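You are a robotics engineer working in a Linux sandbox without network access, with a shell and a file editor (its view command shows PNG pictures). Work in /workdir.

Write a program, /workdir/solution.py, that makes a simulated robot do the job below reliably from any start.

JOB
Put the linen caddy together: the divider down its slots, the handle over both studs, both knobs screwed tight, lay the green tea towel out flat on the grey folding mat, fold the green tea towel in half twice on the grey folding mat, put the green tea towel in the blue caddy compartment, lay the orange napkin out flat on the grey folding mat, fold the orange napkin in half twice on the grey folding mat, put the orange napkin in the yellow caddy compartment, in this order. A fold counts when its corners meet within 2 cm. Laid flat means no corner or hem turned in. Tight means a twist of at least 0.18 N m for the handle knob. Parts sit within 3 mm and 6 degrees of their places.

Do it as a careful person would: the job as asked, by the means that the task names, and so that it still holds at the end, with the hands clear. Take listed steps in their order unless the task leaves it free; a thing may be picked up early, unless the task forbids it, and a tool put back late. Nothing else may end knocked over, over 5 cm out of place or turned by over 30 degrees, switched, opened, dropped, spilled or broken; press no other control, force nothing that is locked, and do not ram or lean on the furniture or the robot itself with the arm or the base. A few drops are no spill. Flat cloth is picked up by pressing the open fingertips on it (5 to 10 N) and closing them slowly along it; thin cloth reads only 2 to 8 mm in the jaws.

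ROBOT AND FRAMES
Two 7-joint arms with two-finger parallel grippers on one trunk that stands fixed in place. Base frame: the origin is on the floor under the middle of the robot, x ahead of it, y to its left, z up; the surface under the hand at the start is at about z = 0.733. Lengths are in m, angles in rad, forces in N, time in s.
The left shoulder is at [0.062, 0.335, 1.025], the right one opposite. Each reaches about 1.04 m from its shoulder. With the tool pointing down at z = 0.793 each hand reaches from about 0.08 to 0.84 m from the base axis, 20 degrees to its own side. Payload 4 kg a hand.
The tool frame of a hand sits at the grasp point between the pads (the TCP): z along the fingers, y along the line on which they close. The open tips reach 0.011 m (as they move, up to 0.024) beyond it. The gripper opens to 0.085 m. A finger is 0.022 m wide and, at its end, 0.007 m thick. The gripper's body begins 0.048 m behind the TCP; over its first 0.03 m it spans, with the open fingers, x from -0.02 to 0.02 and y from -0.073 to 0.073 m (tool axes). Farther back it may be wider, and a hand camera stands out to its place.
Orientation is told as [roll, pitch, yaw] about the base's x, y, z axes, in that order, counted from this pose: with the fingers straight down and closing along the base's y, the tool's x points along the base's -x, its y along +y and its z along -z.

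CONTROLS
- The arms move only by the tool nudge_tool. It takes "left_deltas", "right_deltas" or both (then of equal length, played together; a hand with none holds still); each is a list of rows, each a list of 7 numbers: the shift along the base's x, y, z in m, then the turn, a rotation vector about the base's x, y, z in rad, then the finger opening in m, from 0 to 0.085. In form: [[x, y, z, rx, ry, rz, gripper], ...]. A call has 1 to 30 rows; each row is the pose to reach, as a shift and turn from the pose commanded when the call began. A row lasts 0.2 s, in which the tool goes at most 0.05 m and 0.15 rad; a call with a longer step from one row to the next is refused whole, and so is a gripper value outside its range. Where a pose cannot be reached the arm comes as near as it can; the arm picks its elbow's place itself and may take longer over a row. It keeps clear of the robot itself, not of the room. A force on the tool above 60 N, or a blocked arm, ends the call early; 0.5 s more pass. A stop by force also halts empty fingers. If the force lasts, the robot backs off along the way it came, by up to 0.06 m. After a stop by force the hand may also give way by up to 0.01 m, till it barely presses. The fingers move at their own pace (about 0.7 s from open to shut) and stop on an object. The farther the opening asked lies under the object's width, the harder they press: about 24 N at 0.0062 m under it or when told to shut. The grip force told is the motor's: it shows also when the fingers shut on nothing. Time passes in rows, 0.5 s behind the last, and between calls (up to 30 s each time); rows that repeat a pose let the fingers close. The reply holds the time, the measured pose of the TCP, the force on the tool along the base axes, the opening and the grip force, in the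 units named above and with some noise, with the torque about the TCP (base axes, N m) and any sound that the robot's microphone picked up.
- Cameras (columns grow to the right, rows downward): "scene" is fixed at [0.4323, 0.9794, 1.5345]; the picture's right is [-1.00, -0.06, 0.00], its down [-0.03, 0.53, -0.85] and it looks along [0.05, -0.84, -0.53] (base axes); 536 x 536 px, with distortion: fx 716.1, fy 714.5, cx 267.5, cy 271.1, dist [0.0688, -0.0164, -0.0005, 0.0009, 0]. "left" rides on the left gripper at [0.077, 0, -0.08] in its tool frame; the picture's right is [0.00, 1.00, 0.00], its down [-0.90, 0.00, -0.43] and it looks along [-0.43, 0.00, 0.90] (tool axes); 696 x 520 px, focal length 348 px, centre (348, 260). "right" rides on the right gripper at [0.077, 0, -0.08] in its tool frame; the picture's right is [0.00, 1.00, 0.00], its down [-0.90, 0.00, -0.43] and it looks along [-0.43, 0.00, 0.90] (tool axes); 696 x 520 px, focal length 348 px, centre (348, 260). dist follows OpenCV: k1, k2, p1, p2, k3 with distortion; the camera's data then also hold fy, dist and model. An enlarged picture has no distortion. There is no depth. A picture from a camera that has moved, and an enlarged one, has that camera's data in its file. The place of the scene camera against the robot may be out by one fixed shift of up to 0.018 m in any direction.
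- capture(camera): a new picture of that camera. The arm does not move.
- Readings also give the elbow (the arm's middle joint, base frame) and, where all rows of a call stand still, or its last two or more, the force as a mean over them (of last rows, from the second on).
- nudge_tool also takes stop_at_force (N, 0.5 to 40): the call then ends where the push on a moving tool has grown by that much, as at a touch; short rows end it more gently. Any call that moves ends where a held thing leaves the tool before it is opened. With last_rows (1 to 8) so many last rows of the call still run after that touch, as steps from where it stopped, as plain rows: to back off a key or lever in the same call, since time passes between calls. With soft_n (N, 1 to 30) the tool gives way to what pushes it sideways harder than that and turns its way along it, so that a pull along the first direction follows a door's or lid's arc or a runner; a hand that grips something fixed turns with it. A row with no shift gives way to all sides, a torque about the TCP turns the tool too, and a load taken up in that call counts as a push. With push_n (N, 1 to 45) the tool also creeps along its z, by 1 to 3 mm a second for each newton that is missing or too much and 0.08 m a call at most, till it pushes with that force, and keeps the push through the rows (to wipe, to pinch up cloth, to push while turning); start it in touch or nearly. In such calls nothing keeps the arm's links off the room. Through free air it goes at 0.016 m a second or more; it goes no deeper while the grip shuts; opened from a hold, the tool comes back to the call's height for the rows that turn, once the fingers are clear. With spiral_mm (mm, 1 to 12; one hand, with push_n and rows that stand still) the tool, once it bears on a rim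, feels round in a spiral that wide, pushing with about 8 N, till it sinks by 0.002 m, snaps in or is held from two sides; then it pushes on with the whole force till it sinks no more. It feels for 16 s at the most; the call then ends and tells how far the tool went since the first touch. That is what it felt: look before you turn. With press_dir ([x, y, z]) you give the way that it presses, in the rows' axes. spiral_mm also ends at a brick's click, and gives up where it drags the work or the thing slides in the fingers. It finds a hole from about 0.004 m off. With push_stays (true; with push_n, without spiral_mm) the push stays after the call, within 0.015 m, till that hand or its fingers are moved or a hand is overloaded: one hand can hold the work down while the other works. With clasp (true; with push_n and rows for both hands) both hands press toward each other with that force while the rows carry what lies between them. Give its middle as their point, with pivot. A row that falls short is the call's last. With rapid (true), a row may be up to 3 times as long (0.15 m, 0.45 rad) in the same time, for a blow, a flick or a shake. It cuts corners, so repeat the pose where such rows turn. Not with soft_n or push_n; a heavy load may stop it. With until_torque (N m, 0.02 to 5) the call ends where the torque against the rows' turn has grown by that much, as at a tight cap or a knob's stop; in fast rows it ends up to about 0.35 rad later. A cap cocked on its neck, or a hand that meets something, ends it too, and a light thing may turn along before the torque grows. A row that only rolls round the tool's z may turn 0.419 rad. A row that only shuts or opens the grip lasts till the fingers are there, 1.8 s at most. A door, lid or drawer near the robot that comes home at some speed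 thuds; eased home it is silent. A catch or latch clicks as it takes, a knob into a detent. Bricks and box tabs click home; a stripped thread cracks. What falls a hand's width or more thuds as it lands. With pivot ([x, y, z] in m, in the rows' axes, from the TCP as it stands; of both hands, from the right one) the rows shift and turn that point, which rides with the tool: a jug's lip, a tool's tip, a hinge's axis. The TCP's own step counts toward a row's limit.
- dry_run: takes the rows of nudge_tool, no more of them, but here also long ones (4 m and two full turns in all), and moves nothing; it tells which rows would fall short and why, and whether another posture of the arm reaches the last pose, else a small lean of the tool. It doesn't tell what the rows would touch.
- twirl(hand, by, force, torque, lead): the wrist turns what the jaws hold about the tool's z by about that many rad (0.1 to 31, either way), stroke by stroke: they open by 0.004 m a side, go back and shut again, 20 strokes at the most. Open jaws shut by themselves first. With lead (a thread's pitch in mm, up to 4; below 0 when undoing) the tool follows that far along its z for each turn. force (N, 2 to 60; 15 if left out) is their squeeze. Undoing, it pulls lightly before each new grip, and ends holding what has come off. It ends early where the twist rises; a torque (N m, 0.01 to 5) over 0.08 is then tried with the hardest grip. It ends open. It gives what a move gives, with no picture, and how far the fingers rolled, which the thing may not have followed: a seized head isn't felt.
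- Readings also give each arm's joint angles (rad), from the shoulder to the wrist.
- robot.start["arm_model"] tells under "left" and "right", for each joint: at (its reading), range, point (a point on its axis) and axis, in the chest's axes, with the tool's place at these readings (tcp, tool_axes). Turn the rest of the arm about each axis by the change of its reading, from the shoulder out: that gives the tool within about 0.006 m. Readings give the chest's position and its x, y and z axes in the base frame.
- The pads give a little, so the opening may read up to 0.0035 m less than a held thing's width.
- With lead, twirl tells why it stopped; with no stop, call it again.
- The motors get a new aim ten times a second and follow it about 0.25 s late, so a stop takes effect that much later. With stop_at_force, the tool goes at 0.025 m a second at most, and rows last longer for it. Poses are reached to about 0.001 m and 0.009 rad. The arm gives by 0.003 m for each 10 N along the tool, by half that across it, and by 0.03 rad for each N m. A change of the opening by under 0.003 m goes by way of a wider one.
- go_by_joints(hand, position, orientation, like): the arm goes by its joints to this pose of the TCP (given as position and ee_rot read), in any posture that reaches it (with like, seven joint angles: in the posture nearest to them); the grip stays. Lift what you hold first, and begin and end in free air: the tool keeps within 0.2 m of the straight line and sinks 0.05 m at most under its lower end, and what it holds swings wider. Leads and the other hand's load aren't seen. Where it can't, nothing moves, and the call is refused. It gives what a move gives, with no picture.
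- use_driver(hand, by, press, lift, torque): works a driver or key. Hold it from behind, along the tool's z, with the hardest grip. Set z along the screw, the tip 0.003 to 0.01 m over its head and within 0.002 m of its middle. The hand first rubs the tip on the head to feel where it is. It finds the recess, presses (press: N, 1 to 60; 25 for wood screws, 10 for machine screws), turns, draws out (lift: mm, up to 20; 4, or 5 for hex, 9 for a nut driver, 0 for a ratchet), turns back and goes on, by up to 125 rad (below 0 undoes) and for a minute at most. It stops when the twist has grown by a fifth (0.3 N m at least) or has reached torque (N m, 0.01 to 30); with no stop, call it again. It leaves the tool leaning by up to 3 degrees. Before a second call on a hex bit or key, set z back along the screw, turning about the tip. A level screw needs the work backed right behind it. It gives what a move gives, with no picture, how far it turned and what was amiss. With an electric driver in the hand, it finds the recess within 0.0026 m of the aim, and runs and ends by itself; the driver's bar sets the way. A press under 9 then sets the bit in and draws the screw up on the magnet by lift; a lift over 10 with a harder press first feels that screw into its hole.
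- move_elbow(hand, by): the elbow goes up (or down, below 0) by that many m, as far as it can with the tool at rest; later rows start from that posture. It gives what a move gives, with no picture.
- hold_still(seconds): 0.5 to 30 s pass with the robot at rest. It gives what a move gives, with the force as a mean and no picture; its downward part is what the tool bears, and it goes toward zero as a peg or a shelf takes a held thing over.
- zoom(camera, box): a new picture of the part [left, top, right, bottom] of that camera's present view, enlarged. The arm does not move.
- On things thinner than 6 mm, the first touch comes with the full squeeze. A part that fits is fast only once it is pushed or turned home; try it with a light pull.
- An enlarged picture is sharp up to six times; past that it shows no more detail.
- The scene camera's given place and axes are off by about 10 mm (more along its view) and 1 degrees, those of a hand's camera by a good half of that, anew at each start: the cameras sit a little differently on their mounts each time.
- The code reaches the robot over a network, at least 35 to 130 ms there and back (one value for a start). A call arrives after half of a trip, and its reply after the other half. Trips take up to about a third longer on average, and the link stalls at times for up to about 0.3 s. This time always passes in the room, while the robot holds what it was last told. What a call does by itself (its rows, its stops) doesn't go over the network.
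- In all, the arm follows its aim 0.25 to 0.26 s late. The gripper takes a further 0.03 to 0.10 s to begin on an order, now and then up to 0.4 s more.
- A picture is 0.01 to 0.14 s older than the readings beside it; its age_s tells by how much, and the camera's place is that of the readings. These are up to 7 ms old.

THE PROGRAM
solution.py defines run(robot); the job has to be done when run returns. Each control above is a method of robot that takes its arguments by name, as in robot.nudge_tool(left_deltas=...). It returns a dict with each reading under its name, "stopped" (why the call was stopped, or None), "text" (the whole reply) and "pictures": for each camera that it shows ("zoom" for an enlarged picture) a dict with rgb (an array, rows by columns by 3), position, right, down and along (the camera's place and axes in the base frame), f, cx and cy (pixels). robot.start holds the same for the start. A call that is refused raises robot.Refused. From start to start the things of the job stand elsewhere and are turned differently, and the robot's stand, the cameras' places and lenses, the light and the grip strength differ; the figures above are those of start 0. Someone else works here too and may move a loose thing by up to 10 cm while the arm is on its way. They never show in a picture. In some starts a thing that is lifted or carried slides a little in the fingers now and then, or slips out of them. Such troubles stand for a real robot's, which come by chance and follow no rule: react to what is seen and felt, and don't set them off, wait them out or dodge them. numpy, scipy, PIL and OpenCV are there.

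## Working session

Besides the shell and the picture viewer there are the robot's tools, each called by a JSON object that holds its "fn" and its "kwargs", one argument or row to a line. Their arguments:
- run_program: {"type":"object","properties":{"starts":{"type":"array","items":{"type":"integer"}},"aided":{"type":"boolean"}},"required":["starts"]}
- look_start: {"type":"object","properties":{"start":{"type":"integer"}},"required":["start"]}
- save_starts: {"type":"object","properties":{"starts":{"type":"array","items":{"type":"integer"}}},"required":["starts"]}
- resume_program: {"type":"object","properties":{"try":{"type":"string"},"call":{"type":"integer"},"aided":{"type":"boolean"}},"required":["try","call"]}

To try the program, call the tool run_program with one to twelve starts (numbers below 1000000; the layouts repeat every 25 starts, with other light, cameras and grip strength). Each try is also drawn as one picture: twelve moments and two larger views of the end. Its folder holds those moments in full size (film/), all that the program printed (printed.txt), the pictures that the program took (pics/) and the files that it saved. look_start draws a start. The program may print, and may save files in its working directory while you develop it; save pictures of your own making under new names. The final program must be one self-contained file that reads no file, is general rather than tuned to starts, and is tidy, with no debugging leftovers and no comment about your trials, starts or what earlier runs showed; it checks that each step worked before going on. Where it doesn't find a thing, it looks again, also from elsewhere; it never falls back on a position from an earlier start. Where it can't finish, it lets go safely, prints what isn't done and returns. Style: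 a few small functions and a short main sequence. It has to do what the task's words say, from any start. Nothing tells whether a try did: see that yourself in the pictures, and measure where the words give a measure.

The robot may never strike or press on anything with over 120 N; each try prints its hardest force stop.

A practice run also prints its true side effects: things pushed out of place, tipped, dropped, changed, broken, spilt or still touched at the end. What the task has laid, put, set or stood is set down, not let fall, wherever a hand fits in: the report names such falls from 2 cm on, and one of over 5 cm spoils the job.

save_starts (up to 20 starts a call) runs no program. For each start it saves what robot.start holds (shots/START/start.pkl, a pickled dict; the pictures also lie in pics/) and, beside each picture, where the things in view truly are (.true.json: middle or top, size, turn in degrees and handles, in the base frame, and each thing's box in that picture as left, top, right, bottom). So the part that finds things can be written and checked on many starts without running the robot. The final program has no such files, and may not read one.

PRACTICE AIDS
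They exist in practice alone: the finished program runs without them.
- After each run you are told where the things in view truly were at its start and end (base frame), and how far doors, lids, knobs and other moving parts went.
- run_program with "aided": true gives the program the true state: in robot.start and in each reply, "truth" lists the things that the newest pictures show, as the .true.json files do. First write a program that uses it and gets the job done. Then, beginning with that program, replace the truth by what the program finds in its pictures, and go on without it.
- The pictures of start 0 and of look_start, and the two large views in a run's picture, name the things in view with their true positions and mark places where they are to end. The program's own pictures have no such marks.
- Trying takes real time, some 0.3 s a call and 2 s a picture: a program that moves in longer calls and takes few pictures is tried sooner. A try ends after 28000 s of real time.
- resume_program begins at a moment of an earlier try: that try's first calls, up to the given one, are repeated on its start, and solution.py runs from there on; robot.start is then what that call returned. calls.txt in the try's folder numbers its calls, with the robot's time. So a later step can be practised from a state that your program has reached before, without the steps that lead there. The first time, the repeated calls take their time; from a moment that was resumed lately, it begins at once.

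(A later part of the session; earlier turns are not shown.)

```bash
cd /workdir && cat src/a_rig.py src/b_see.py
```

```text
"""Puts the linen caddy together, then lays out, folds and stows the tea towel and the napkin."""
from collections import namedtuple
from itertools import permutations, product

import cv2
import numpy as np
from scipy.ndimage import binary_fill_holes, gaussian_filter1d, maximum_filter1d
from scipy.optimize import least_squares
from scipy.spatial.transform import Rotation

LEFT, RIGHT = HANDS = "left", "right"
OTHER = {LEFT: RIGHT, RIGHT: LEFT}
SIDE = {LEFT: 1, RIGHT: -1}
SHOULDER = {h: np.array([0.06, 0.33 * SIDE[h], 1.025]) for h in HANDS}
CAMERA_OUT = {LEFT: 1.5 * np.pi, RIGHT: 0.5 * np.pi}  # the yaws that turn each camera away from the other hand
WRIST_NEAREST, WRIST_FARTHEST, WRIST_TO_TCP = 0.27, 0.722, 0.31
FINGERS_DOWN = np.diag([-1.0, 1.0, -1.0])
CAMERA_PLACE, CAMERA_AXES = np.array([0.077, 0, -0.08]), np.array([[0, 1, 0], [-0.9, 0, -0.43], [-0.43, 0, 0.9]])
# Balls (x, y, z, radius in the tool frame) that cover the hand with its cameras.
HULL = np.array([[0.08, 0, -0.085, 0.025], [0.07, 0.03, -0.15, 0.028], [0.07, -0.03, -0.15, 0.028],
                 [-0.05, 0.015, -0.13, 0.032], [-0.05, -0.015, -0.13, 0.032], [0, 0.045, -0.06, 0.025],
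                 [0, -0.045, -0.06, 0.025], [0, 0, -0.12, 0.048], [0, 0, -0.22, 0.05], [0, 0, -0.31, 0.06],
                 [0, 0.02, 0.005, 0.014], [0, -0.02, 0.005, 0.014]])
OPEN, TIP = 0.085, 0.023
AHEAD, ASIDE, UP = np.eye(3)
MAT_Z, TRAVEL_Z = 0.733, 0.94


class Failed(Exception):
    """A step that did not work."""


def unit(v):
    return np.asarray(v, float) / (np.linalg.norm(v) + 1e-12)


def heading(v):
    return np.arctan2(v[1], v[0])


def wrapped(angle, period=2 * np.pi):
    return (angle + period / 2) % period - period / 2


def toward(angle):
    return np.array([np.cos(angle), np.sin(angle), 0.0])


def at(point, z=0.0):
    return np.array([point[0], point[1], z])


def apart(a, b):
    """The level distance between points."""
    return np.linalg.norm(np.asarray(a)[..., :2] - np.asarray(b)[..., :2], axis=-1)


def between(points, low, high):
    return np.all((points > low)[..., :2] & (points < high)[..., :2], axis=-1)


def retry(times, step, *args):
    for left in reversed(range(times)):
        try:
            return step(*args)
        except Failed as trouble:
            if not left:
                raise
            print(f"Trying again: {trouble}.")


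# ---------------------------------------------------------------- moving

def pose(point, yaw, lean=(0, 0)):
    """x, y, z, the yaw, and the angles by which the fingers point off the vertical toward x and y."""
    return np.array([*point[:3], yaw, lean[0], lean[1]], float)


def shifted(p, by):
    return np.r_[p[:3] + by, p[3:]]


def level(p, z):
    return shifted(p, UP * (z - p[2]))


def axes_of(p):
    return (Rotation.from_rotvec([p[5], -p[4], 0]) * Rotation.from_rotvec([0, 0, p[3]])).as_matrix() @ FINGERS_DOWN


def hull_of(p):
    return p[:3] + HULL[:, :3] @ axes_of(p).T


def gap(p, q):
    """The room between two hands at these poses."""
    return (np.linalg.norm(hull_of(p)[:, None] - hull_of(q), axis=2) - HULL[:, 3:] - HULL[:, 3]).min()


def reaches(hand, p):
    return WRIST_NEAREST < np.linalg.norm(p[:3] - WRIST_TO_TCP * axes_of(p)[:, 2] - SHOULDER[hand]) < WRIST_FARTHEST


def reaching(hand, point, yaw, lean=(0, 0), way=None, offset=(0, 0, 0)):
    """The pose that has the point at this offset in the tool frame and leans no more than the arm's reach asks."""
    way = unit((point[:3] - SHOULDER[hand])[:2] if way is None else way[:2])
    for more in [*sorted(np.arange(-1.2, 1.2, 0.02), key=abs), 0]:
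        p = pose(point, yaw, np.asarray(lean)[:2] + more * way)
        p = shifted(p, -axes_of(p) @ offset)
        if reaches(hand, p):
            break
    return p


def wrist_yaw(hand, point, yaw, prefer=np.pi, period=np.pi):
    """Of the yaws a period apart, the one that the wrist allows there and that is nearest the preferred one."""
    low = heading(point[:2] - SHOULDER[hand][:2]) + 0.3
    options = np.arange(low + (yaw - low) % period, low + 2 * np.pi - 0.6, period)
    return options[np.argmin(np.abs(options - prefer))] if len(options) else low


def bent_back(hand, yaw):
    """A pose in free air with the fingers pointing outward, the only way that the wrist bends back and straightens."""
    outward = toward(-0.75 * SIDE[hand])
    return pose(at(SHOULDER[hand] + 0.6 * outward, 0.96), yaw, outward)


class Rig:
    """The robot with its newest readings and its cameras' corrections, moved by absolute poses."""

    def __init__(self, robot):
        self.robot, self.last = robot, robot.start
        self.grip = dict.fromkeys(HANDS, OPEN)
        self.shut = dict.fromkeys(HANDS, 0.0)
        self.mount = dict.fromkeys(HANDS, np.zeros(6))
        self.gains = dict.fromkeys(HANDS, np.ones(3))

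    def call(self, name, **args):
        try:
            self.last = getattr(self.robot, name)(**args)
        except self.robot.Refused as refusal:
            raise Failed(f"the robot refused a move ({refusal})") from refusal
        return self.last

    def read(self, hand, what):
        return np.array(self.last[f"{hand}_{what}"])

    def pose(self, hand):
        point = self.read(hand, "position")
        turn = Rotation.from_euler("xyz", self.read(hand, "ee_rot"))
        fingers = turn.apply(-UP)
        lean = unit(fingers[:2]) * np.arccos(np.clip(-fingers[2], -1, 1))
        yaw = (Rotation.from_rotvec([-lean[1], lean[0], 0]) * turn).as_rotvec()[2]
        about = heading(point - SHOULDER[hand]) + np.pi - SIDE[hand] * sum(self.read(hand, "joint angles")[4::2])
        return pose(point, yaw + 2 * np.pi * np.round((about - yaw) / (2 * np.pi)), lean)

    def move(self, paths, grip=None, speed=0.22, **options):
        """Takes each hand through its poses, the hands in step. True if nothing stopped it."""
        paths = {h: np.vstack([self.pose(h), p]) for h, p in paths.items()}
        steps = np.array([np.diff(p, axis=0) for p in paths.values()])
        turns = np.abs(steps[..., 3]) + np.linalg.norm(steps[..., 4:], axis=-1)
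        rows = np.maximum(np.linalg.norm(steps[..., :3], axis=-1) / (0.2 * speed), turns / 0.14).max(axis=0)
        knots = np.r_[0, np.cumsum(rows + 1e-6)]
        times = np.linspace(0, knots[-1], int(np.ceil(knots[-1])) + 1)
        paths = {h: np.column_stack([np.interp(times, knots, c) for c in p.T]) for h, p in paths.items()}
        if grip is not None:
            self.grip.update(dict.fromkeys(paths, grip))
        for first in range(0, len(times) - 1, 30):
            deltas = {f"{h}_deltas": [self.row(p[first], q, self.grip[h]) for q in p[first + 1:first + 31]]
                      for h, p in paths.items()}
            if self.call("nudge_tool", **deltas, **options)["stopped"]:
                return False
        return True

    @staticmethod
    def row(start, end, opening):
        turn = Rotation.from_matrix(axes_of(end) @ axes_of(start).T).as_rotvec()
        return [float(v) for v in (*(end - start)[:3], *turn, opening)]

    def go(self, paths, grip=None, speed=0.22):
        if not self.move(paths, grip, speed):
            raise Failed(f"a move was cut short ({self.last['stopped']})")

    def travel(self, targets, grip=None, clear=TRAVEL_Z):
        """Up to a clear height, across, and down."""
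        def over(hand, p):
            return reaching(hand, at(p, max(p[2], clear)), p[3], p[4:])
        self.go({h: [over(h, self.pose(h)), over(h, p), p] for h, p in targets.items()}, grip)

    def settle(self, hand, target):
        for _ in range(3):
            error = self.pose(hand) - target
            if np.linalg.norm(error[:2]) < 0.0006 and np.abs(error[2:] * [8, 1, 1, 1]).max() < 0.008:
                return
            self.go({hand: target})

    def lower(self, hand, z, force, speed=0.025):
        """Straight down till the hand bears on something; the height at which it ends."""
        self.move({hand: level(self.pose(hand), z)}, speed=speed, stop_at_force=force)
        return self.pose(hand)[2]

    def fingers(self, hands, opening):
        self.grip.update(dict.fromkeys(hands, opening))
        self.call("nudge_tool", **{f"{h}_deltas": [[0.0] * 6 + [float(opening)]] for h in hands})

    def width(self, hand):
        return self.read(hand, "opening") - self.shut[hand]

    def swing(self, hand, p):
        """Goes by the joints, in free air, and ends in the plain posture: the elbow up and the wrist unwound."""
        way = heading(p[:3] - WRIST_TO_TCP * axes_of(p)[:, 2] - SHOULDER[hand])
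        like = [-SIDE[hand] * way, 0.6, 0, 1.7, 0, 0.5, SIDE[hand] * (way + np.pi - p[3])]
        self.call("go_by_joints", hand=hand, position=p[:3].tolist(), like=[float(q) for q in like],
                  orientation=Rotation.from_matrix(axes_of(p) @ FINGERS_DOWN).as_euler("xyz").tolist())

    def twisted(self, hand):
        return abs(self.read(hand, "joint angles")[2]) > 1.0

    def park(self, hand):
        rest = pose([0.36, 0.46, 1.12] if hand == LEFT else [0.4, -0.56, 1.05], np.clip(self.pose(hand)[3], 1.2, 5.2))
        if self.read(hand, "joint angles")[5] < 0:
            self.travel({hand: bent_back(hand, rest[3])})
        elif apart(self.pose(hand), rest) > 0.02:
            self.travel({hand: rest})
        if apart(self.pose(hand), rest) > 0.02 or self.twisted(hand):
            self.swing(hand, rest)

    def view(self, hand):
        return View(self.robot.capture(camera=hand)["pictures"][hand], self.mount[hand], self.gains[hand])

    def look(self, hand, point, height, yaw, slant=0.23):
        """A picture from this height over the point; with no slant, from straight above it."""
        yaw = wrist_yaw(hand, point, yaw, period=2 * np.pi)
        offset = CAMERA_PLACE + self.mount[hand][:3] @ CAMERA_AXES + [-slant * height, 0, height]
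        self.travel({hand: reaching(hand, point, yaw, offset=offset)}, OPEN)
        return self.view(hand)


# ---------------------------------------------------------------- seeing

# Hue from and to (a full circle is 180), and the least saturation.
COLOURS = {"red": (-8, 7, 95), "orange": (7, 15, 140), "yellow": (19, 29, 130), "green": (36, 58, 70),
           "mint": (59, 85, 38), "blue": (97, 115, 65)}


def disc(radius):
    return cv2.getStructuringElement(cv2.MORPH_ELLIPSE, (2 * radius + 1,) * 2)


def shrunk(mask, radius):
    return cv2.erode(mask.astype(np.uint8), disc(radius)) > 0


def opened(mask, radius):
    return cv2.morphologyEx(mask.astype(np.uint8), cv2.MORPH_OPEN, disc(radius)) > 0


def closed(mask, radius):
    return cv2.morphologyEx(mask.astype(np.uint8), cv2.MORPH_CLOSE, disc(radius)) > 0


def coloured(rgb, colour):
    low, high, saturation = COLOURS[colour]
    hsv = cv2.cvtColor(rgb, cv2.COLOR_RGB2HSV)
    return ((hsv[..., 0] / 2 - low) % 180 <= high - low) & (hsv[..., 1] * 255 > saturation) & (hsv[..., 2] > 18)


class View:
    """A hand camera's picture, with its colour cast and its place on the mount put right."""

    def __init__(self, picture, mount, gains):
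        self.picture = picture
        self.rgb = cv2.GaussianBlur((picture["rgb"] * gains).astype(np.float32), (0, 0), 0.8)
        self.f, self.centre = picture["f"], np.array([picture["cx"], picture["cy"]]) - 0.5
        self.remount(mount)

    def remount(self, mount):
        axes = np.array([self.picture[k] for k in ("right", "down", "along")])
        self.eye = self.picture["position"] + mount[:3] @ axes
        self.axes = Rotation.from_rotvec(mount[3:]).as_matrix() @ axes
        return self

    def pixels(self, points):
        local = (points - self.eye) @ self.axes.T
        return self.centre + self.f * local[..., :2] / np.maximum(local[..., 2:], 1e-3)

    def rays(self, pixels):
        return np.insert((pixels - self.centre) / self.f, 2, 1, axis=-1) @ self.axes

    def unhidden(self):
        """Where the picture is not taken up by the hand's own fingers."""
        dark = self.rgb.max(axis=2) < 0.45 * np.median(self.rgb.max(axis=2)[:300])
        dark[:300] = False
        labels = cv2.connectedComponents(closed(dark, 4).astype(np.uint8))[1]
        fingers = np.isin(labels, labels[-1][dark[-1]])
        return cv2.dilate(fingers.astype(np.uint8), disc(5)) == 0


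class Plan:
    """A view redrawn from above for the level of its middle: rows run along x, columns along y."""

    def __init__(self, view, middle, half, step=0.001):
        self.step, self.corner = step, middle - [half, half, 0]
        cells = np.moveaxis(np.indices((int(2 * half / step) + 1,) * 2), 0, -1)
        pixels = view.pixels(self.points(cells)).astype(np.float32)
        self.rgb = cv2.remap(view.rgb, pixels, None, cv2.INTER_LINEAR)
        self.seen = cv2.remap(view.unhidden().astype(np.float32), pixels, None, cv2.INTER_LINEAR) > 0.99

    def points(self, cells):
        return self.corner + np.insert(np.asarray(cells) * self.step, 2, 0, axis=-1)

    def cells(self, points):
        cells = np.rint((points - self.corner)[..., :2] / self.step).astype(int)
        return tuple(np.moveaxis(np.clip(cells, 0, len(self.seen) - 1), -1, 0))

    def outlines(self, mask):
        """The outlines of a mask's patches, the largest first."""
        found = cv2.findContours(mask.astype(np.uint8), cv2.RETR_EXTERNAL, cv2.CHAIN_APPROX_NONE)[0]
        return [self.points(c[:, 0, ::-1]) for c in sorted(found, key=cv2.contourArea, reverse=True) if len(c) > 20]


class Box:
    """The smallest rectangle round level points: its middle, length, width and the way along its length."""

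    def __init__(self, points):
        (x, y), size, degrees = cv2.minAreaRect(np.float32(points[:, :2] * 1000))
        self.middle = np.array([x / 1000, y / 1000, points[0, 2]])
        self.width, self.length = np.sort(size) / 1000
        self.along = toward(np.radians(degrees + 90 * (size[1] > size[0])))


def spot(view, near, radius, within, by_colour=False):
    """The middle of the round spot near a point that stands out most from an even surround, or None."""
    step = radius / 10
    plan = Plan(view, near, within + 2 * radius, step)
    shade = np.log(plan.rgb + 15)
    shade -= 0.9 * by_colour * shade.mean(axis=2, keepdims=True)
    reach = np.hypot(*np.indices((41, 41)) - 20)
    core, ring = (np.float32(k / k.sum()) for k in (reach <= 10, (reach > 14) & (reach <= 19)))
    inside, around = cv2.filter2D(shade, -1, core), cv2.filter2D(shade, -1, ring)
    uneven = np.sqrt(np.abs(cv2.filter2D(shade ** 2, -1, ring) - around ** 2).sum(axis=2))
    score = (np.linalg.norm(inside - around, axis=2) - 2 * uneven)[20:-20, 20:-20]
    row, column = np.unravel_index(score.argmax(), score.shape)
    window = np.s_[row:row + 41, column:column + 41]
    if score.max() < 0.05 or not plan.seen[window].all():
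        return None
    contrast = (shade[window] - around[row + 20, column + 20]) @ (inside - around)[row + 20, column + 20]
    outlines = plan.outlines((contrast > 0.55 * np.median(contrast[core > 0])) & (reach < 16))
    return Box(outlines[0]).middle + [row * step, column * step, 0] if outlines else None


def fit_mount(views, sightings, marks):
    """The shift and turn of a camera on its mount that make its sightings (view, mark, pixel) of marks agree."""
    def misses(guess):
        places = np.c_[guess[6:].reshape(-1, 2), marks[:, 2]]
        seen = [views[v].remount(guess[:6]).pixels(places[m]) - pixel for v, m, pixel in sightings]
        return np.r_[np.ravel(seen), guess[:3] / 0.02, guess[3:6] / 0.04]
    fit = least_squares(misses, np.r_[np.zeros(6), marks[:, :2].ravel()], loss="soft_l1", f_scale=0.5, x_scale=0.001)
    return fit.x[:6], np.percentile(np.abs(fit.fun), 80)
```

```bash
cd /workdir && cat src/d_cloth.py
```

```text
# ---------------------------------------------------------------- seeing cloth

Cloth = namedtuple("Cloth", "name colour width length floor")
TOWEL = Cloth("green tea towel", "green", 0.29, 0.41, "blue")
NAPKIN = Cloth("orange napkin", "orange", 0.31, 0.31, "yellow")
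# Its place on the outline, where its hems would meet, where the cloth ends, how far short, the way inward, its angle.
Corner = namedtuple("Corner", "index point tip short inward angle")


def line_through(points):
    """A point and the way of the line that most of the points follow."""
    dx, dy, x, y = cv2.fitLine(np.float32(points[:, :2] * 1000), cv2.DIST_HUBER, 1, 0.01, 0.001).ravel()
    way = at([dx, dy])
    return at([x / 1000, y / 1000], points[0, 2]), way * np.sign(way @ (points[-1] - points[0]))


class Shape:
    """A cloth's outline on the table, in even steps, counter-clockwise."""
    STEP = 0.002

    def __init__(self, outline):
        area = cv2.contourArea(np.float32(outline[:, :2]), oriented=True)
        outline = gaussian_filter1d(outline[::1 if area > 0 else -1], 1.5, axis=0, mode="wrap")
        run = np.r_[0, np.cumsum(apart(outline[1:], outline[:-1]))]
        self.outline = np.column_stack([np.interp(np.arange(0, run[-1], self.STEP), run, c) for c in outline.T])
        self.area, self.middle = abs(area), self.outline.mean(axis=0)

    def stretch(self, index, start, end):
        steps = np.rint(np.linspace(start, end, 50) / self.STEP).astype(int)
        return self.outline.take(index + steps, axis=0, mode="wrap")

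    def run(self, start, end):
        return (end - start) % len(self.outline) * self.STEP

    def corner(self, index, after=0.09, before=0.09):
        a, u = line_through(self.stretch(index, 0.03, max(after, 0.04)))
        b, v = line_through(self.stretch(index, -0.03, -max(before, 0.04)))
        angle = (heading(v) - heading(u) + 0.5) % (2 * np.pi) - 0.5
        point = a + u * np.cross(b - a, v)[2] / np.sin(angle) if 1 < angle < 2.2 else self.outline[index]
        inward, near = toward(heading(u) + angle / 2), self.stretch(index, -0.05, 0.05)
        aside = np.abs(np.cross(near - point, inward)[:, 2])
        short = ((near - point) @ inward)[aside < aside.min() + 0.008].min()
        return Corner(index, point, point + inward * short, short, inward, angle)

    def corners(self):
        """All places where the outline turns sharply outward."""
        chords = (np.roll(self.outline, -40, axis=0) - np.roll(self.outline, -10, axis=0)) @ [1, 1j, 0]
        turn = gaussian_filter1d((np.angle(chords / np.roll(chords, 50)) + 2.2) % (2 * np.pi) - 2.2, 5, mode="wrap")
        return [self.corner(i) for i in np.flatnonzero((turn == maximum_filter1d(turn, 41, mode="wrap")) & (turn > 0.9))]

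    def quad(self):
        """The near left, near right, far right and far left corners of the four-sided figure that fits."""
        turn = wrapped(heading(Box(self.outline).along), np.pi / 2)
        ends = [np.argmax(gaussian_filter1d(self.outline @ toward(turn + eighth * np.pi / 4), 10, mode="wrap"))
                for eighth in (3, 5, 7, 1)]
        return [self.corner(end, self.run(end, ends[i - 3]) - 0.03, self.run(ends[i - 1], end) - 0.03)
                for i, end in enumerate(ends)]

    def sides(self):
        """The lengths of that figure's near, right, far and left sides."""
        points = np.array([corner.point for corner in self.quad()])
        return apart(points, np.roll(points, -1, axis=0))

    def stray(self):
        """How far the outline strays from that figure."""
        figure = np.float32([corner.point[:2] * 1000 for corner in self.quad()])
        return max(abs(cv2.pointPolygonTest(figure, tuple(p), True)) for p in self.outline[:, :2] * 1000) / 1000


def cloth_in(plan, cloth, mat, low, high):
    """The shape of the cloth between two corners of the table, or None. On the mat, its pale stripes count in."""
    points = plan.points(np.moveaxis(np.indices(plan.seen.shape), 0, -1))
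    dyed = opened(coloured(plan.rgb, cloth.colour) & between(points, low, high) & plan.seen, 1)
    pale = plan.rgb[..., :2].max(axis=2) > np.minimum(1.09 * plan.rgb[..., 2], 175)
    pale &= between(points, mat.low + 0.005, mat.high - 0.005)
    mask = closed(dyed | shrunk(pale, 2) & ~shrunk(~dyed, 12), 5)
    for outline in plan.outlines(mask)[:1]:
        shape = Shape(outline)
        shape.whole = np.sum(~shrunk(plan.seen, 3)[plan.cells(outline)]) < 5
        shape.plan, shape.mask = plan, mask
        if shape.area > 0.004:
            return shape
    return None


def find_cloth(rig, mat, cloth, near):
    """The cloth's shape, if possible from a view that shows all of it."""
    shape, low, high = None, mat.low - [0.08, 0.01, 0], mat.high + [0.03, 0.35, 0]
    for hand in HANDS[:1 + rig.twisted(RIGHT)]:
        rig.park(hand)
    for yaw, height in ((np.pi, 0.5), (np.pi, 0.58), (0.5 * np.pi, 0.55), (1.5 * np.pi, 0.55)):
        plan = Plan(rig.look(RIGHT, at(near, MAT_Z), height, yaw, 0.33), (low + high) / 2 + 0.003 * UP, 0.41, 0.0015)
        shape = cloth_in(plan, cloth, mat, low, high) or shape
        if shape and shape.whole:
            break
        near = shape.middle if shape else mat.middle + 0.1 * ASIDE
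    if shape is None:
        raise Failed(f"the {cloth.name} is nowhere to be seen")
    return shape


# ---------------------------------------------------------------- handling cloth

INSIDE, OUTSIDE, TILT = 0.03, 0.012, 0.05  # how the fingertips stand astride an edge that they pinch


def room(mat, p):
    """How far a hand at this pose is from the wall behind the mat and from the caddy beside it."""
    balls = hull_of(p)
    handle = np.maximum((balls - at([mat.middle[0] + 0.01, mat.low[1] - 0.02], 0.875)), [-1, 0, 0])
    rim = np.maximum(balls - at([0, mat.low[1] - 0.015], 0.777), 0)[:, 1:]
    free = [mat.high[0] + 0.035 - balls[:, 0], np.linalg.norm(handle, axis=1) - 0.022, np.linalg.norm(rim, axis=1)]
    return (np.min(free, axis=0) - HULL[:, 3]).min()


def kept_clear(mat, p):
    """The pose, moved toward the mat's middle as far as the wall and the caddy ask."""
    moved = (shifted(p, by * unit(at(mat.middle - p[:3]))) for by in np.arange(0, 0.2, 0.004))
    return next((q for q in moved if room(mat, q) > 0.014), p)


def tips_of(p):
    return p[:3] + axes_of(p)[:, 2] * TIP


def tips_at(hand, point, height, yaw, lean=(0, 0)):
    """The pose with the fingertips at this height over a point of the mat."""
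    return reaching(hand, at(point, MAT_Z + height), yaw, lean, offset=(0, 0, TIP))


def stances(hand, mat, point, inward, turn=0.0, tilt=0.0):
    """Poses with the fingertips on a point and closing this way, that leave the wrist this turn; each with its cost."""
    low = heading(point - SHOULDER[hand]) + 0.3
    for lean, yaw in product(np.arange(-0.7, 0.71, 0.05), heading(inward) + np.pi * np.arange(-1.5, 3)):
        if low < min(yaw, yaw + turn) and max(yaw, yaw + turn) < low + 5.68:
            p = pose(at(point, MAT_Z), yaw, inward * tilt + np.cross(UP, inward) * lean)
            p = shifted(p, -axes_of(p)[:, 2] * TIP)
            if reaches(hand, p) and room(mat, p) > 0.005:
                yield abs(lean) + 10 * max(0.025 - room(mat, p), 0), p


def hold_of(corner):
    """Where the inner fingertip goes to pinch a corner."""
    return corner.tip + corner.inward * np.clip(INSIDE - corner.short, 0.018, INSIDE)


def together(options):
    """The pairs of the hands' stances that leave room for each other, each with its cost."""
    for (a, left), (b, right) in product(options[LEFT], options[RIGHT]):
        if gap(left, right) > 0.005:
            yield a + b, {LEFT: left, RIGHT: right}


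def cheapest(options):
    best = min(options, key=lambda option: option[0], default=None)
    if best is None:
        raise Failed("the cloth lies where the hands cannot get at it")
    return best[1]


def touch_down(rig, hand, stance, opening):
    back = -axes_of(stance)[:, 2]
    rig.travel({hand: shifted(stance, 0.06 * back)}, opening, clear=0.9)
    rig.move({hand: shifted(stance, 0.018 * UP)}, speed=0.1)
    if apart(rig.pose(hand), stance) > 0.01 or rig.move({hand: shifted(stance, -0.02 * UP)}, stop_at_force=3):
        raise Failed("the arm does not get to the cloth")


def gather(rig, slides, opening, force):
    """Presses the fingertips on the cloth and closes them slowly, while each hand slides by that much."""
    parts = np.r_[0, 0, np.linspace(0, 1, round(opening / 0.007) + 1)]
    rig.call("nudge_tool", push_n=force, **{
        f"{hand}_deltas": [np.r_[slide * part, 0, 0, 0, opening * (1 - part)].tolist() for part in parts]
        for hand, slide in slides.items()})
    rig.grip.update(dict.fromkeys(slides, 0))
    if not all(holds(rig, hand) for hand in slides):
        raise Failed("the pinch took no cloth")


def holds(rig, hand):
    return rig.grip[hand] == 0 and 0.0004 < rig.width(hand) < 0.02


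def pinch(rig, hand, stance, inward, opening=INSIDE + OUTSIDE):
    """Presses the inner fingertip on the cloth, and draws the other up to it along the table."""
    across = axes_of(stance)[:, 1]
    slide = across * np.sign(across @ inward) * opening / 2
    touch_down(rig, hand, shifted(stance, -slide), opening)
    gather(rig, {hand: slide}, opening, 6)


def pinch_both(rig, corners, poses):
    """The nearer hand goes first, since the other arm has to reach over it."""
    for hand in sorted(HANDS, key=lambda h: poses[h][0] + 0.05 * SIDE[h]):
        if hand == LEFT and rig.grip[RIGHT]:
            rig.park(RIGHT)
        pinch(rig, hand, poses[hand], corners[hand].inward)


def holding(hand, point, height, yaw, turn):
    """The pose, turned off the yaw of a hanging cloth, that holds a corner with no slack in the hem between the hands."""
    lean = min(np.arccos(min(np.sqrt(0.5) / np.cos(turn), 1)), 4 * height)
    return tips_at(hand, point, height, yaw + turn, toward(turn - SIDE[hand] * np.pi / 2) * lean)


def let_go(rig, hands, opening=0.045):
    rig.fingers(hands, opening)
    rig.go({hand: shifted(rig.pose(hand), -0.06 * axes_of(rig.pose(hand))[:, 2]) for hand in hands})


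def on_one_tip(point, yaw, lean, opening, side=1):
    """The pose that has the tip of the finger on this side at the point."""
    p = pose(point, yaw, lean)
    return shifted(p, -axes_of(p) @ [0, side * opening / 2, TIP - 0.012 * (opening / OPEN) ** 3])


def smooth(rig, mat, corner):
    """One finger pins the cloth while the other turns a folded tip outward; then both stroke and press it flat."""
    short, inward = corner.short, corner.inward
    pin = corner.point + inward * (2 * short + 0.028)
    hand, stance = cheapest((cost + 0.2 * (h == LEFT), (h, p)) for h in HANDS
                            for cost, p in stances(h, mat, corner.point + 0.008 * inward, inward))
    rig.park(OTHER[hand])
    side = np.sign(axes_of(stance)[:, 1] @ inward)
    touch_down(rig, hand, on_one_tip(at(pin, MAT_Z), stance[3], stance[4:], 0.008, side), 0.008)
    down, openings = rig.pose(hand), np.r_[0.008, np.linspace(0.008, min(2 * short + 0.028, OPEN), 16)]
    poses = [on_one_tip(pin, stance[3], stance[4:] - inward[:2] * np.clip(0.7 * (o - 0.026), 0.02 * o, 0.8 * short) / o, o, side)
             for o in openings]
    rig.call("nudge_tool", push_n=4, **{f"{hand}_deltas": [rig.row(poses[0], p, o) for p, o in zip(poses, openings)]})
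    rig.go({hand: shifted(rig.pose(hand), 0.015 * UP)}, openings[-1])
    rig.go({hand: [shifted(down, 0.03 * UP), shifted(down, 0.005 * UP)]}, 0, speed=0.06)
    rig.go({hand: level(stance, down[2] + 0.005)}, speed=0.04)
    rig.lower(hand, MAT_Z, 3)
    rig.go({hand: shifted(rig.pose(hand), 0.05 * UP)})


def slide(rig, mat, shape, goal, turn):
    """Presses the open fingers on a folded cloth, slides it to a goal and turns it square, by about that much."""
    box = Box(shape.outline)
    turn = 1.05 * (turn - wrapped(heading(box.along), np.pi / 2))  # the cloth lags a little behind the hand
    stance = cheapest((cost + 0.01 * abs(p[3] + turn / 2 - np.pi), p)
                      for cost, p in stances(RIGHT, mat, box.middle, box.along, turn))
    touch_down(rig, RIGHT, stance, OPEN)
    rig.move({RIGHT: rig.pose(RIGHT) + np.r_[at(goal - box.middle), turn, 0, 0]}, speed=0.08, push_n=3)
    rig.go({RIGHT: shifted(rig.pose(RIGHT), 0.05 * UP)})
    return goal


# ---------------------------------------------------------------- laying a cloth out flat

CURLED = 0.0095  # a corner that ends so much short of where its hems meet has its tip turned in
SLANT = unit([0.45, -0.89, 0])  # the line along which a cloth is drawn out, clear of the caddy and the other cloth


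def near_left(mat, cloth):
    """Where a cloth that is laid out has its near left corner."""
    return at([max(mat.low[0] + 0.025, min(0.39, mat.high[0] - 0.06 - cloth.length)), mat.high[1] - 0.04])


def trail(rig, mat, cloth, hand):
    """Lets the cloth hang from one hand and trails it onto the mat, so that corners come free."""
    drop, end, here = np.hypot(cloth.width, cloth.length), near_left(mat, TOWEL) + [0.29, -0.28, 0], rig.pose(hand)
    rig.go({hand: [tips_at(hand, here, 0.7 * drop, here[3]), tips_at(hand, end - SLANT * (drop + 0.07), drop, 3.6)]})
    rig.go({hand: [tips_at(hand, end - SLANT * back, up, 3.6) for back, up in ((0.25, 0.25), (0.03, 0.08), (0, 0.015))]})
    let_go(rig, [hand])
    return end - SLANT * drop * 0.4


def set_down(rig, mat, cloth):
    """After a mishap: frees the hands, and brings a cloth that is still in the air back onto the mat."""
    bearers = [hand for hand in HANDS if holds(rig, hand) and tips_of(rig.pose(hand))[2] > MAT_Z + 0.03]
    let_go(rig, [hand for hand in HANDS if hand not in bearers[-1:]])
    for hand in bearers[-1:]:
        rig.park(OTHER[hand])
        trail(rig, mat, cloth, hand)


def recover(rig, mat, cloth, trouble):
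    print(f"Trying again: {trouble}.")
    retry(3, set_down, rig, mat, cloth)


def draw_out(rig, mat, cloth, shape):
    """Trails the cloth onto the mat by a pinch of its top layer."""
    depth = cv2.distanceTransform(np.uint8(binary_fill_holes(shape.mask)), cv2.DIST_L2, 5) * shape.plan.step
    points = shape.plan.points(np.argwhere(depth > min(0.025, 0.8 * depth.max())))
    handy = at([0.45, mat.middle[1]]) + np.random.normal(0, 0.06, 3)
    point = points[np.argmin(apart(points, handy) - 1.2 * apart(points, shape.middle) * (points[:, 1] < mat.high[1]))]
    across = np.cross(UP, unit(at(point - SHOULDER[RIGHT])))
    pinch(rig, RIGHT, cheapest(stances(RIGHT, mat, point + across * 0.02, across)), across, 0.04)
    return trail(rig, mat, cloth, RIGHT)


def doubt(shape, cloth, a, b):
    """How unlike the two ends of one hem these corners look."""
    run, chord = shape.run(a.index, b.index), apart(a.tip, b.tip)
    length = min(abs(run - cloth.width), abs(run - cloth.length) + 0.1 * shape.area / (cloth.width * cloth.length))
    return length / 0.04 + (run - chord) / 0.05 + (abs(a.angle - np.pi / 2) + abs(b.angle - np.pi / 2)) / 0.5


def hem_grips(mat, cloth, shape, mishaps):
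    """The ways to take the likelier hems: cost, then the hands' corners, stances and turns to hold the hem across.

    After mishaps the costs are blurred, so that another way gets its turn.
    """
    pairs = [(a, b) for a, b in permutations(shape.corners(), 2) if apart(a.tip, b.tip) > 0.19]
    for pair in [pair for pair in pairs if doubt(shape, cloth, *pair) < 4.5]:
        for same_side_up, (a, b) in enumerate((pair, pair[::-1])):
            swing = wrapped(np.pi / 2 - heading(a.tip - b.tip))
            corners = {LEFT: a, RIGHT: b}
            turns = {h: swing + wrapped(-heading(c.inward) - swing, np.pi) for h, c in corners.items()}
            blur = np.random.normal(0, 0.1 + 0.6 * mishaps)
            if abs(swing + heading(a.tip + b.tip)) < 1.85:
                for cost, poses in together({h: stances(h, mat, hold_of(c), c.inward, turns[h] + SIDE[h] * np.pi / 4, TILT)
                                             for h, c in corners.items()}):
                    yield doubt(shape, cloth, *pair) + cost + same_side_up + 0.3 * abs(swing) + blur, (corners, poses, turns)


def pull_taut(rig, longest, share=0.5):
    """Draws the hands apart, the left by this share, till the cloth is taut; how far apart the fingertips end."""
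    left, right = rig.pose(LEFT), rig.pose(RIGHT)
    more = unit(tips_of(left) - tips_of(right)) * (longest - apart(tips_of(left), tips_of(right)))
    paths = {LEFT: shifted(left, more * share), RIGHT: shifted(right, more * (share - 1))}
    if rig.move(paths, speed=0.015 * share, stop_at_force=1.2):
        raise Failed("the cloth does not come taut between the hands")
    return apart(*(tips_of(rig.pose(hand)) for hand in HANDS))


def lay_by_hem(rig, mat, cloth, corners, poses, turns):
    """Lets the cloth hang from both hands, stretches it and lays it down away from the robot."""
    def hands(span, way):
        wide = min(span, 0.385)
        right = np.maximum(near_left(mat, cloth) - ASIDE * (0.015 + wide), [0, mat.low[1] + 0.08, 0])
        places = {LEFT: right + ASIDE * wide, RIGHT: right + AHEAD * np.sqrt(span ** 2 - wide ** 2)}
        return {h: [kept_clear(mat, holding(h, places[h] + AHEAD * ahead, up, poses[h][3] + turns[h], SIDE[h] * turn))
                    for ahead, up, turn in way] for h in HANDS}
    pinch_both(rig, corners, poses)
    rig.go({hand: tips_at(hand, poses[hand], 0.2, poses[hand][3], poses[hand][4:]) for hand in HANDS})
    rig.go(hands(max(0.2, apart(*poses.values()) - 0.01), [(0.0, cloth.length + 0.04, 0)]))
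    span = pull_taut(rig, np.hypot(cloth.width, cloth.length) + 0.03, 1) - 0.006
    drop = min(cloth.length, cloth.width * cloth.length / (span + 0.035))
    rig.go(hands(span, [(-0.09, drop + 0.01, 0)]), speed=0.1)
    rig.go(hands(span, [(0.06, drop - 0.08, 0.1), (drop - 0.17, 0.13, 0.4), (drop - 0.12, 0.08, 0.65),
                        (drop - 0.06, 0.032, np.pi / 4), (drop - 0.035, 0.026, np.pi / 4)]), speed=0.15)
    let_go(rig, HANDS)
    return near_left(mat, cloth) + [drop / 2, -span / 2, 0]


def measures(shape, deep, wide, within):
    """Whether the shape is a rectangle of this size, roughly square to the robot."""
    return np.abs(shape.sides() - [wide, deep] * 2).max() < within and shape.stray() < within


def lies_flat(mat, cloth, shape):
    return (shape.area > 0.96 * cloth.width * cloth.length and measures(shape, cloth.length, cloth.width, 0.014)
            and all(c.short < CURLED + 0.002 and between(c.point, mat.low - 0.005, mat.high + 0.005) for c in shape.quad())
            and any(ridge_grips(mat, shape)))


def lay_flat(rig, mat, cloth):
    """Each laying frees the corners that hang lowest, and the next one takes the cloth by these."""
    near, shares, strokes, mishaps = mat.middle + 0.2 * ASIDE, [], 0, 0
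    for _ in range(30):
        shape = find_cloth(rig, mat, cloth, near)
        near, share = shape.middle, shape.area / (cloth.width * cloth.length)
        curled = [corner for corner in shape.quad()[0 if len(shares) > 3 and share > 0.93 else 2:]
                  if CURLED < corner.short < 0.045 and abs(corner.angle - np.pi / 2) < 0.25]
        try:
            if curled and strokes and share > 0.6:
                strokes -= 1
                for corner in curled:
                    smooth(rig, mat, corner)
                continue
            if lies_flat(mat, cloth, shape):
                return shape
            stuck = len(shares) > 1 and max(share, shares[-1]) < min(shares[-2] + 0.03, 0.85)
            ways = list(hem_grips(mat, cloth, shape, mishaps)) if share > 0.3 and near[1] < mat.high[1] and not stuck else []
            shares, strokes = ([*shares, share], 2) if ways else ([], 0)
            near = lay_by_hem(rig, mat, cloth, *cheapest(ways)) if ways else draw_out(rig, mat, cloth, shape)
            mishaps = 0
        except Failed as trouble:
            mishaps += 1
            recover(rig, mat, cloth, trouble)
    raise Failed(f"the {cloth.name} does not come to lie flat")
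```

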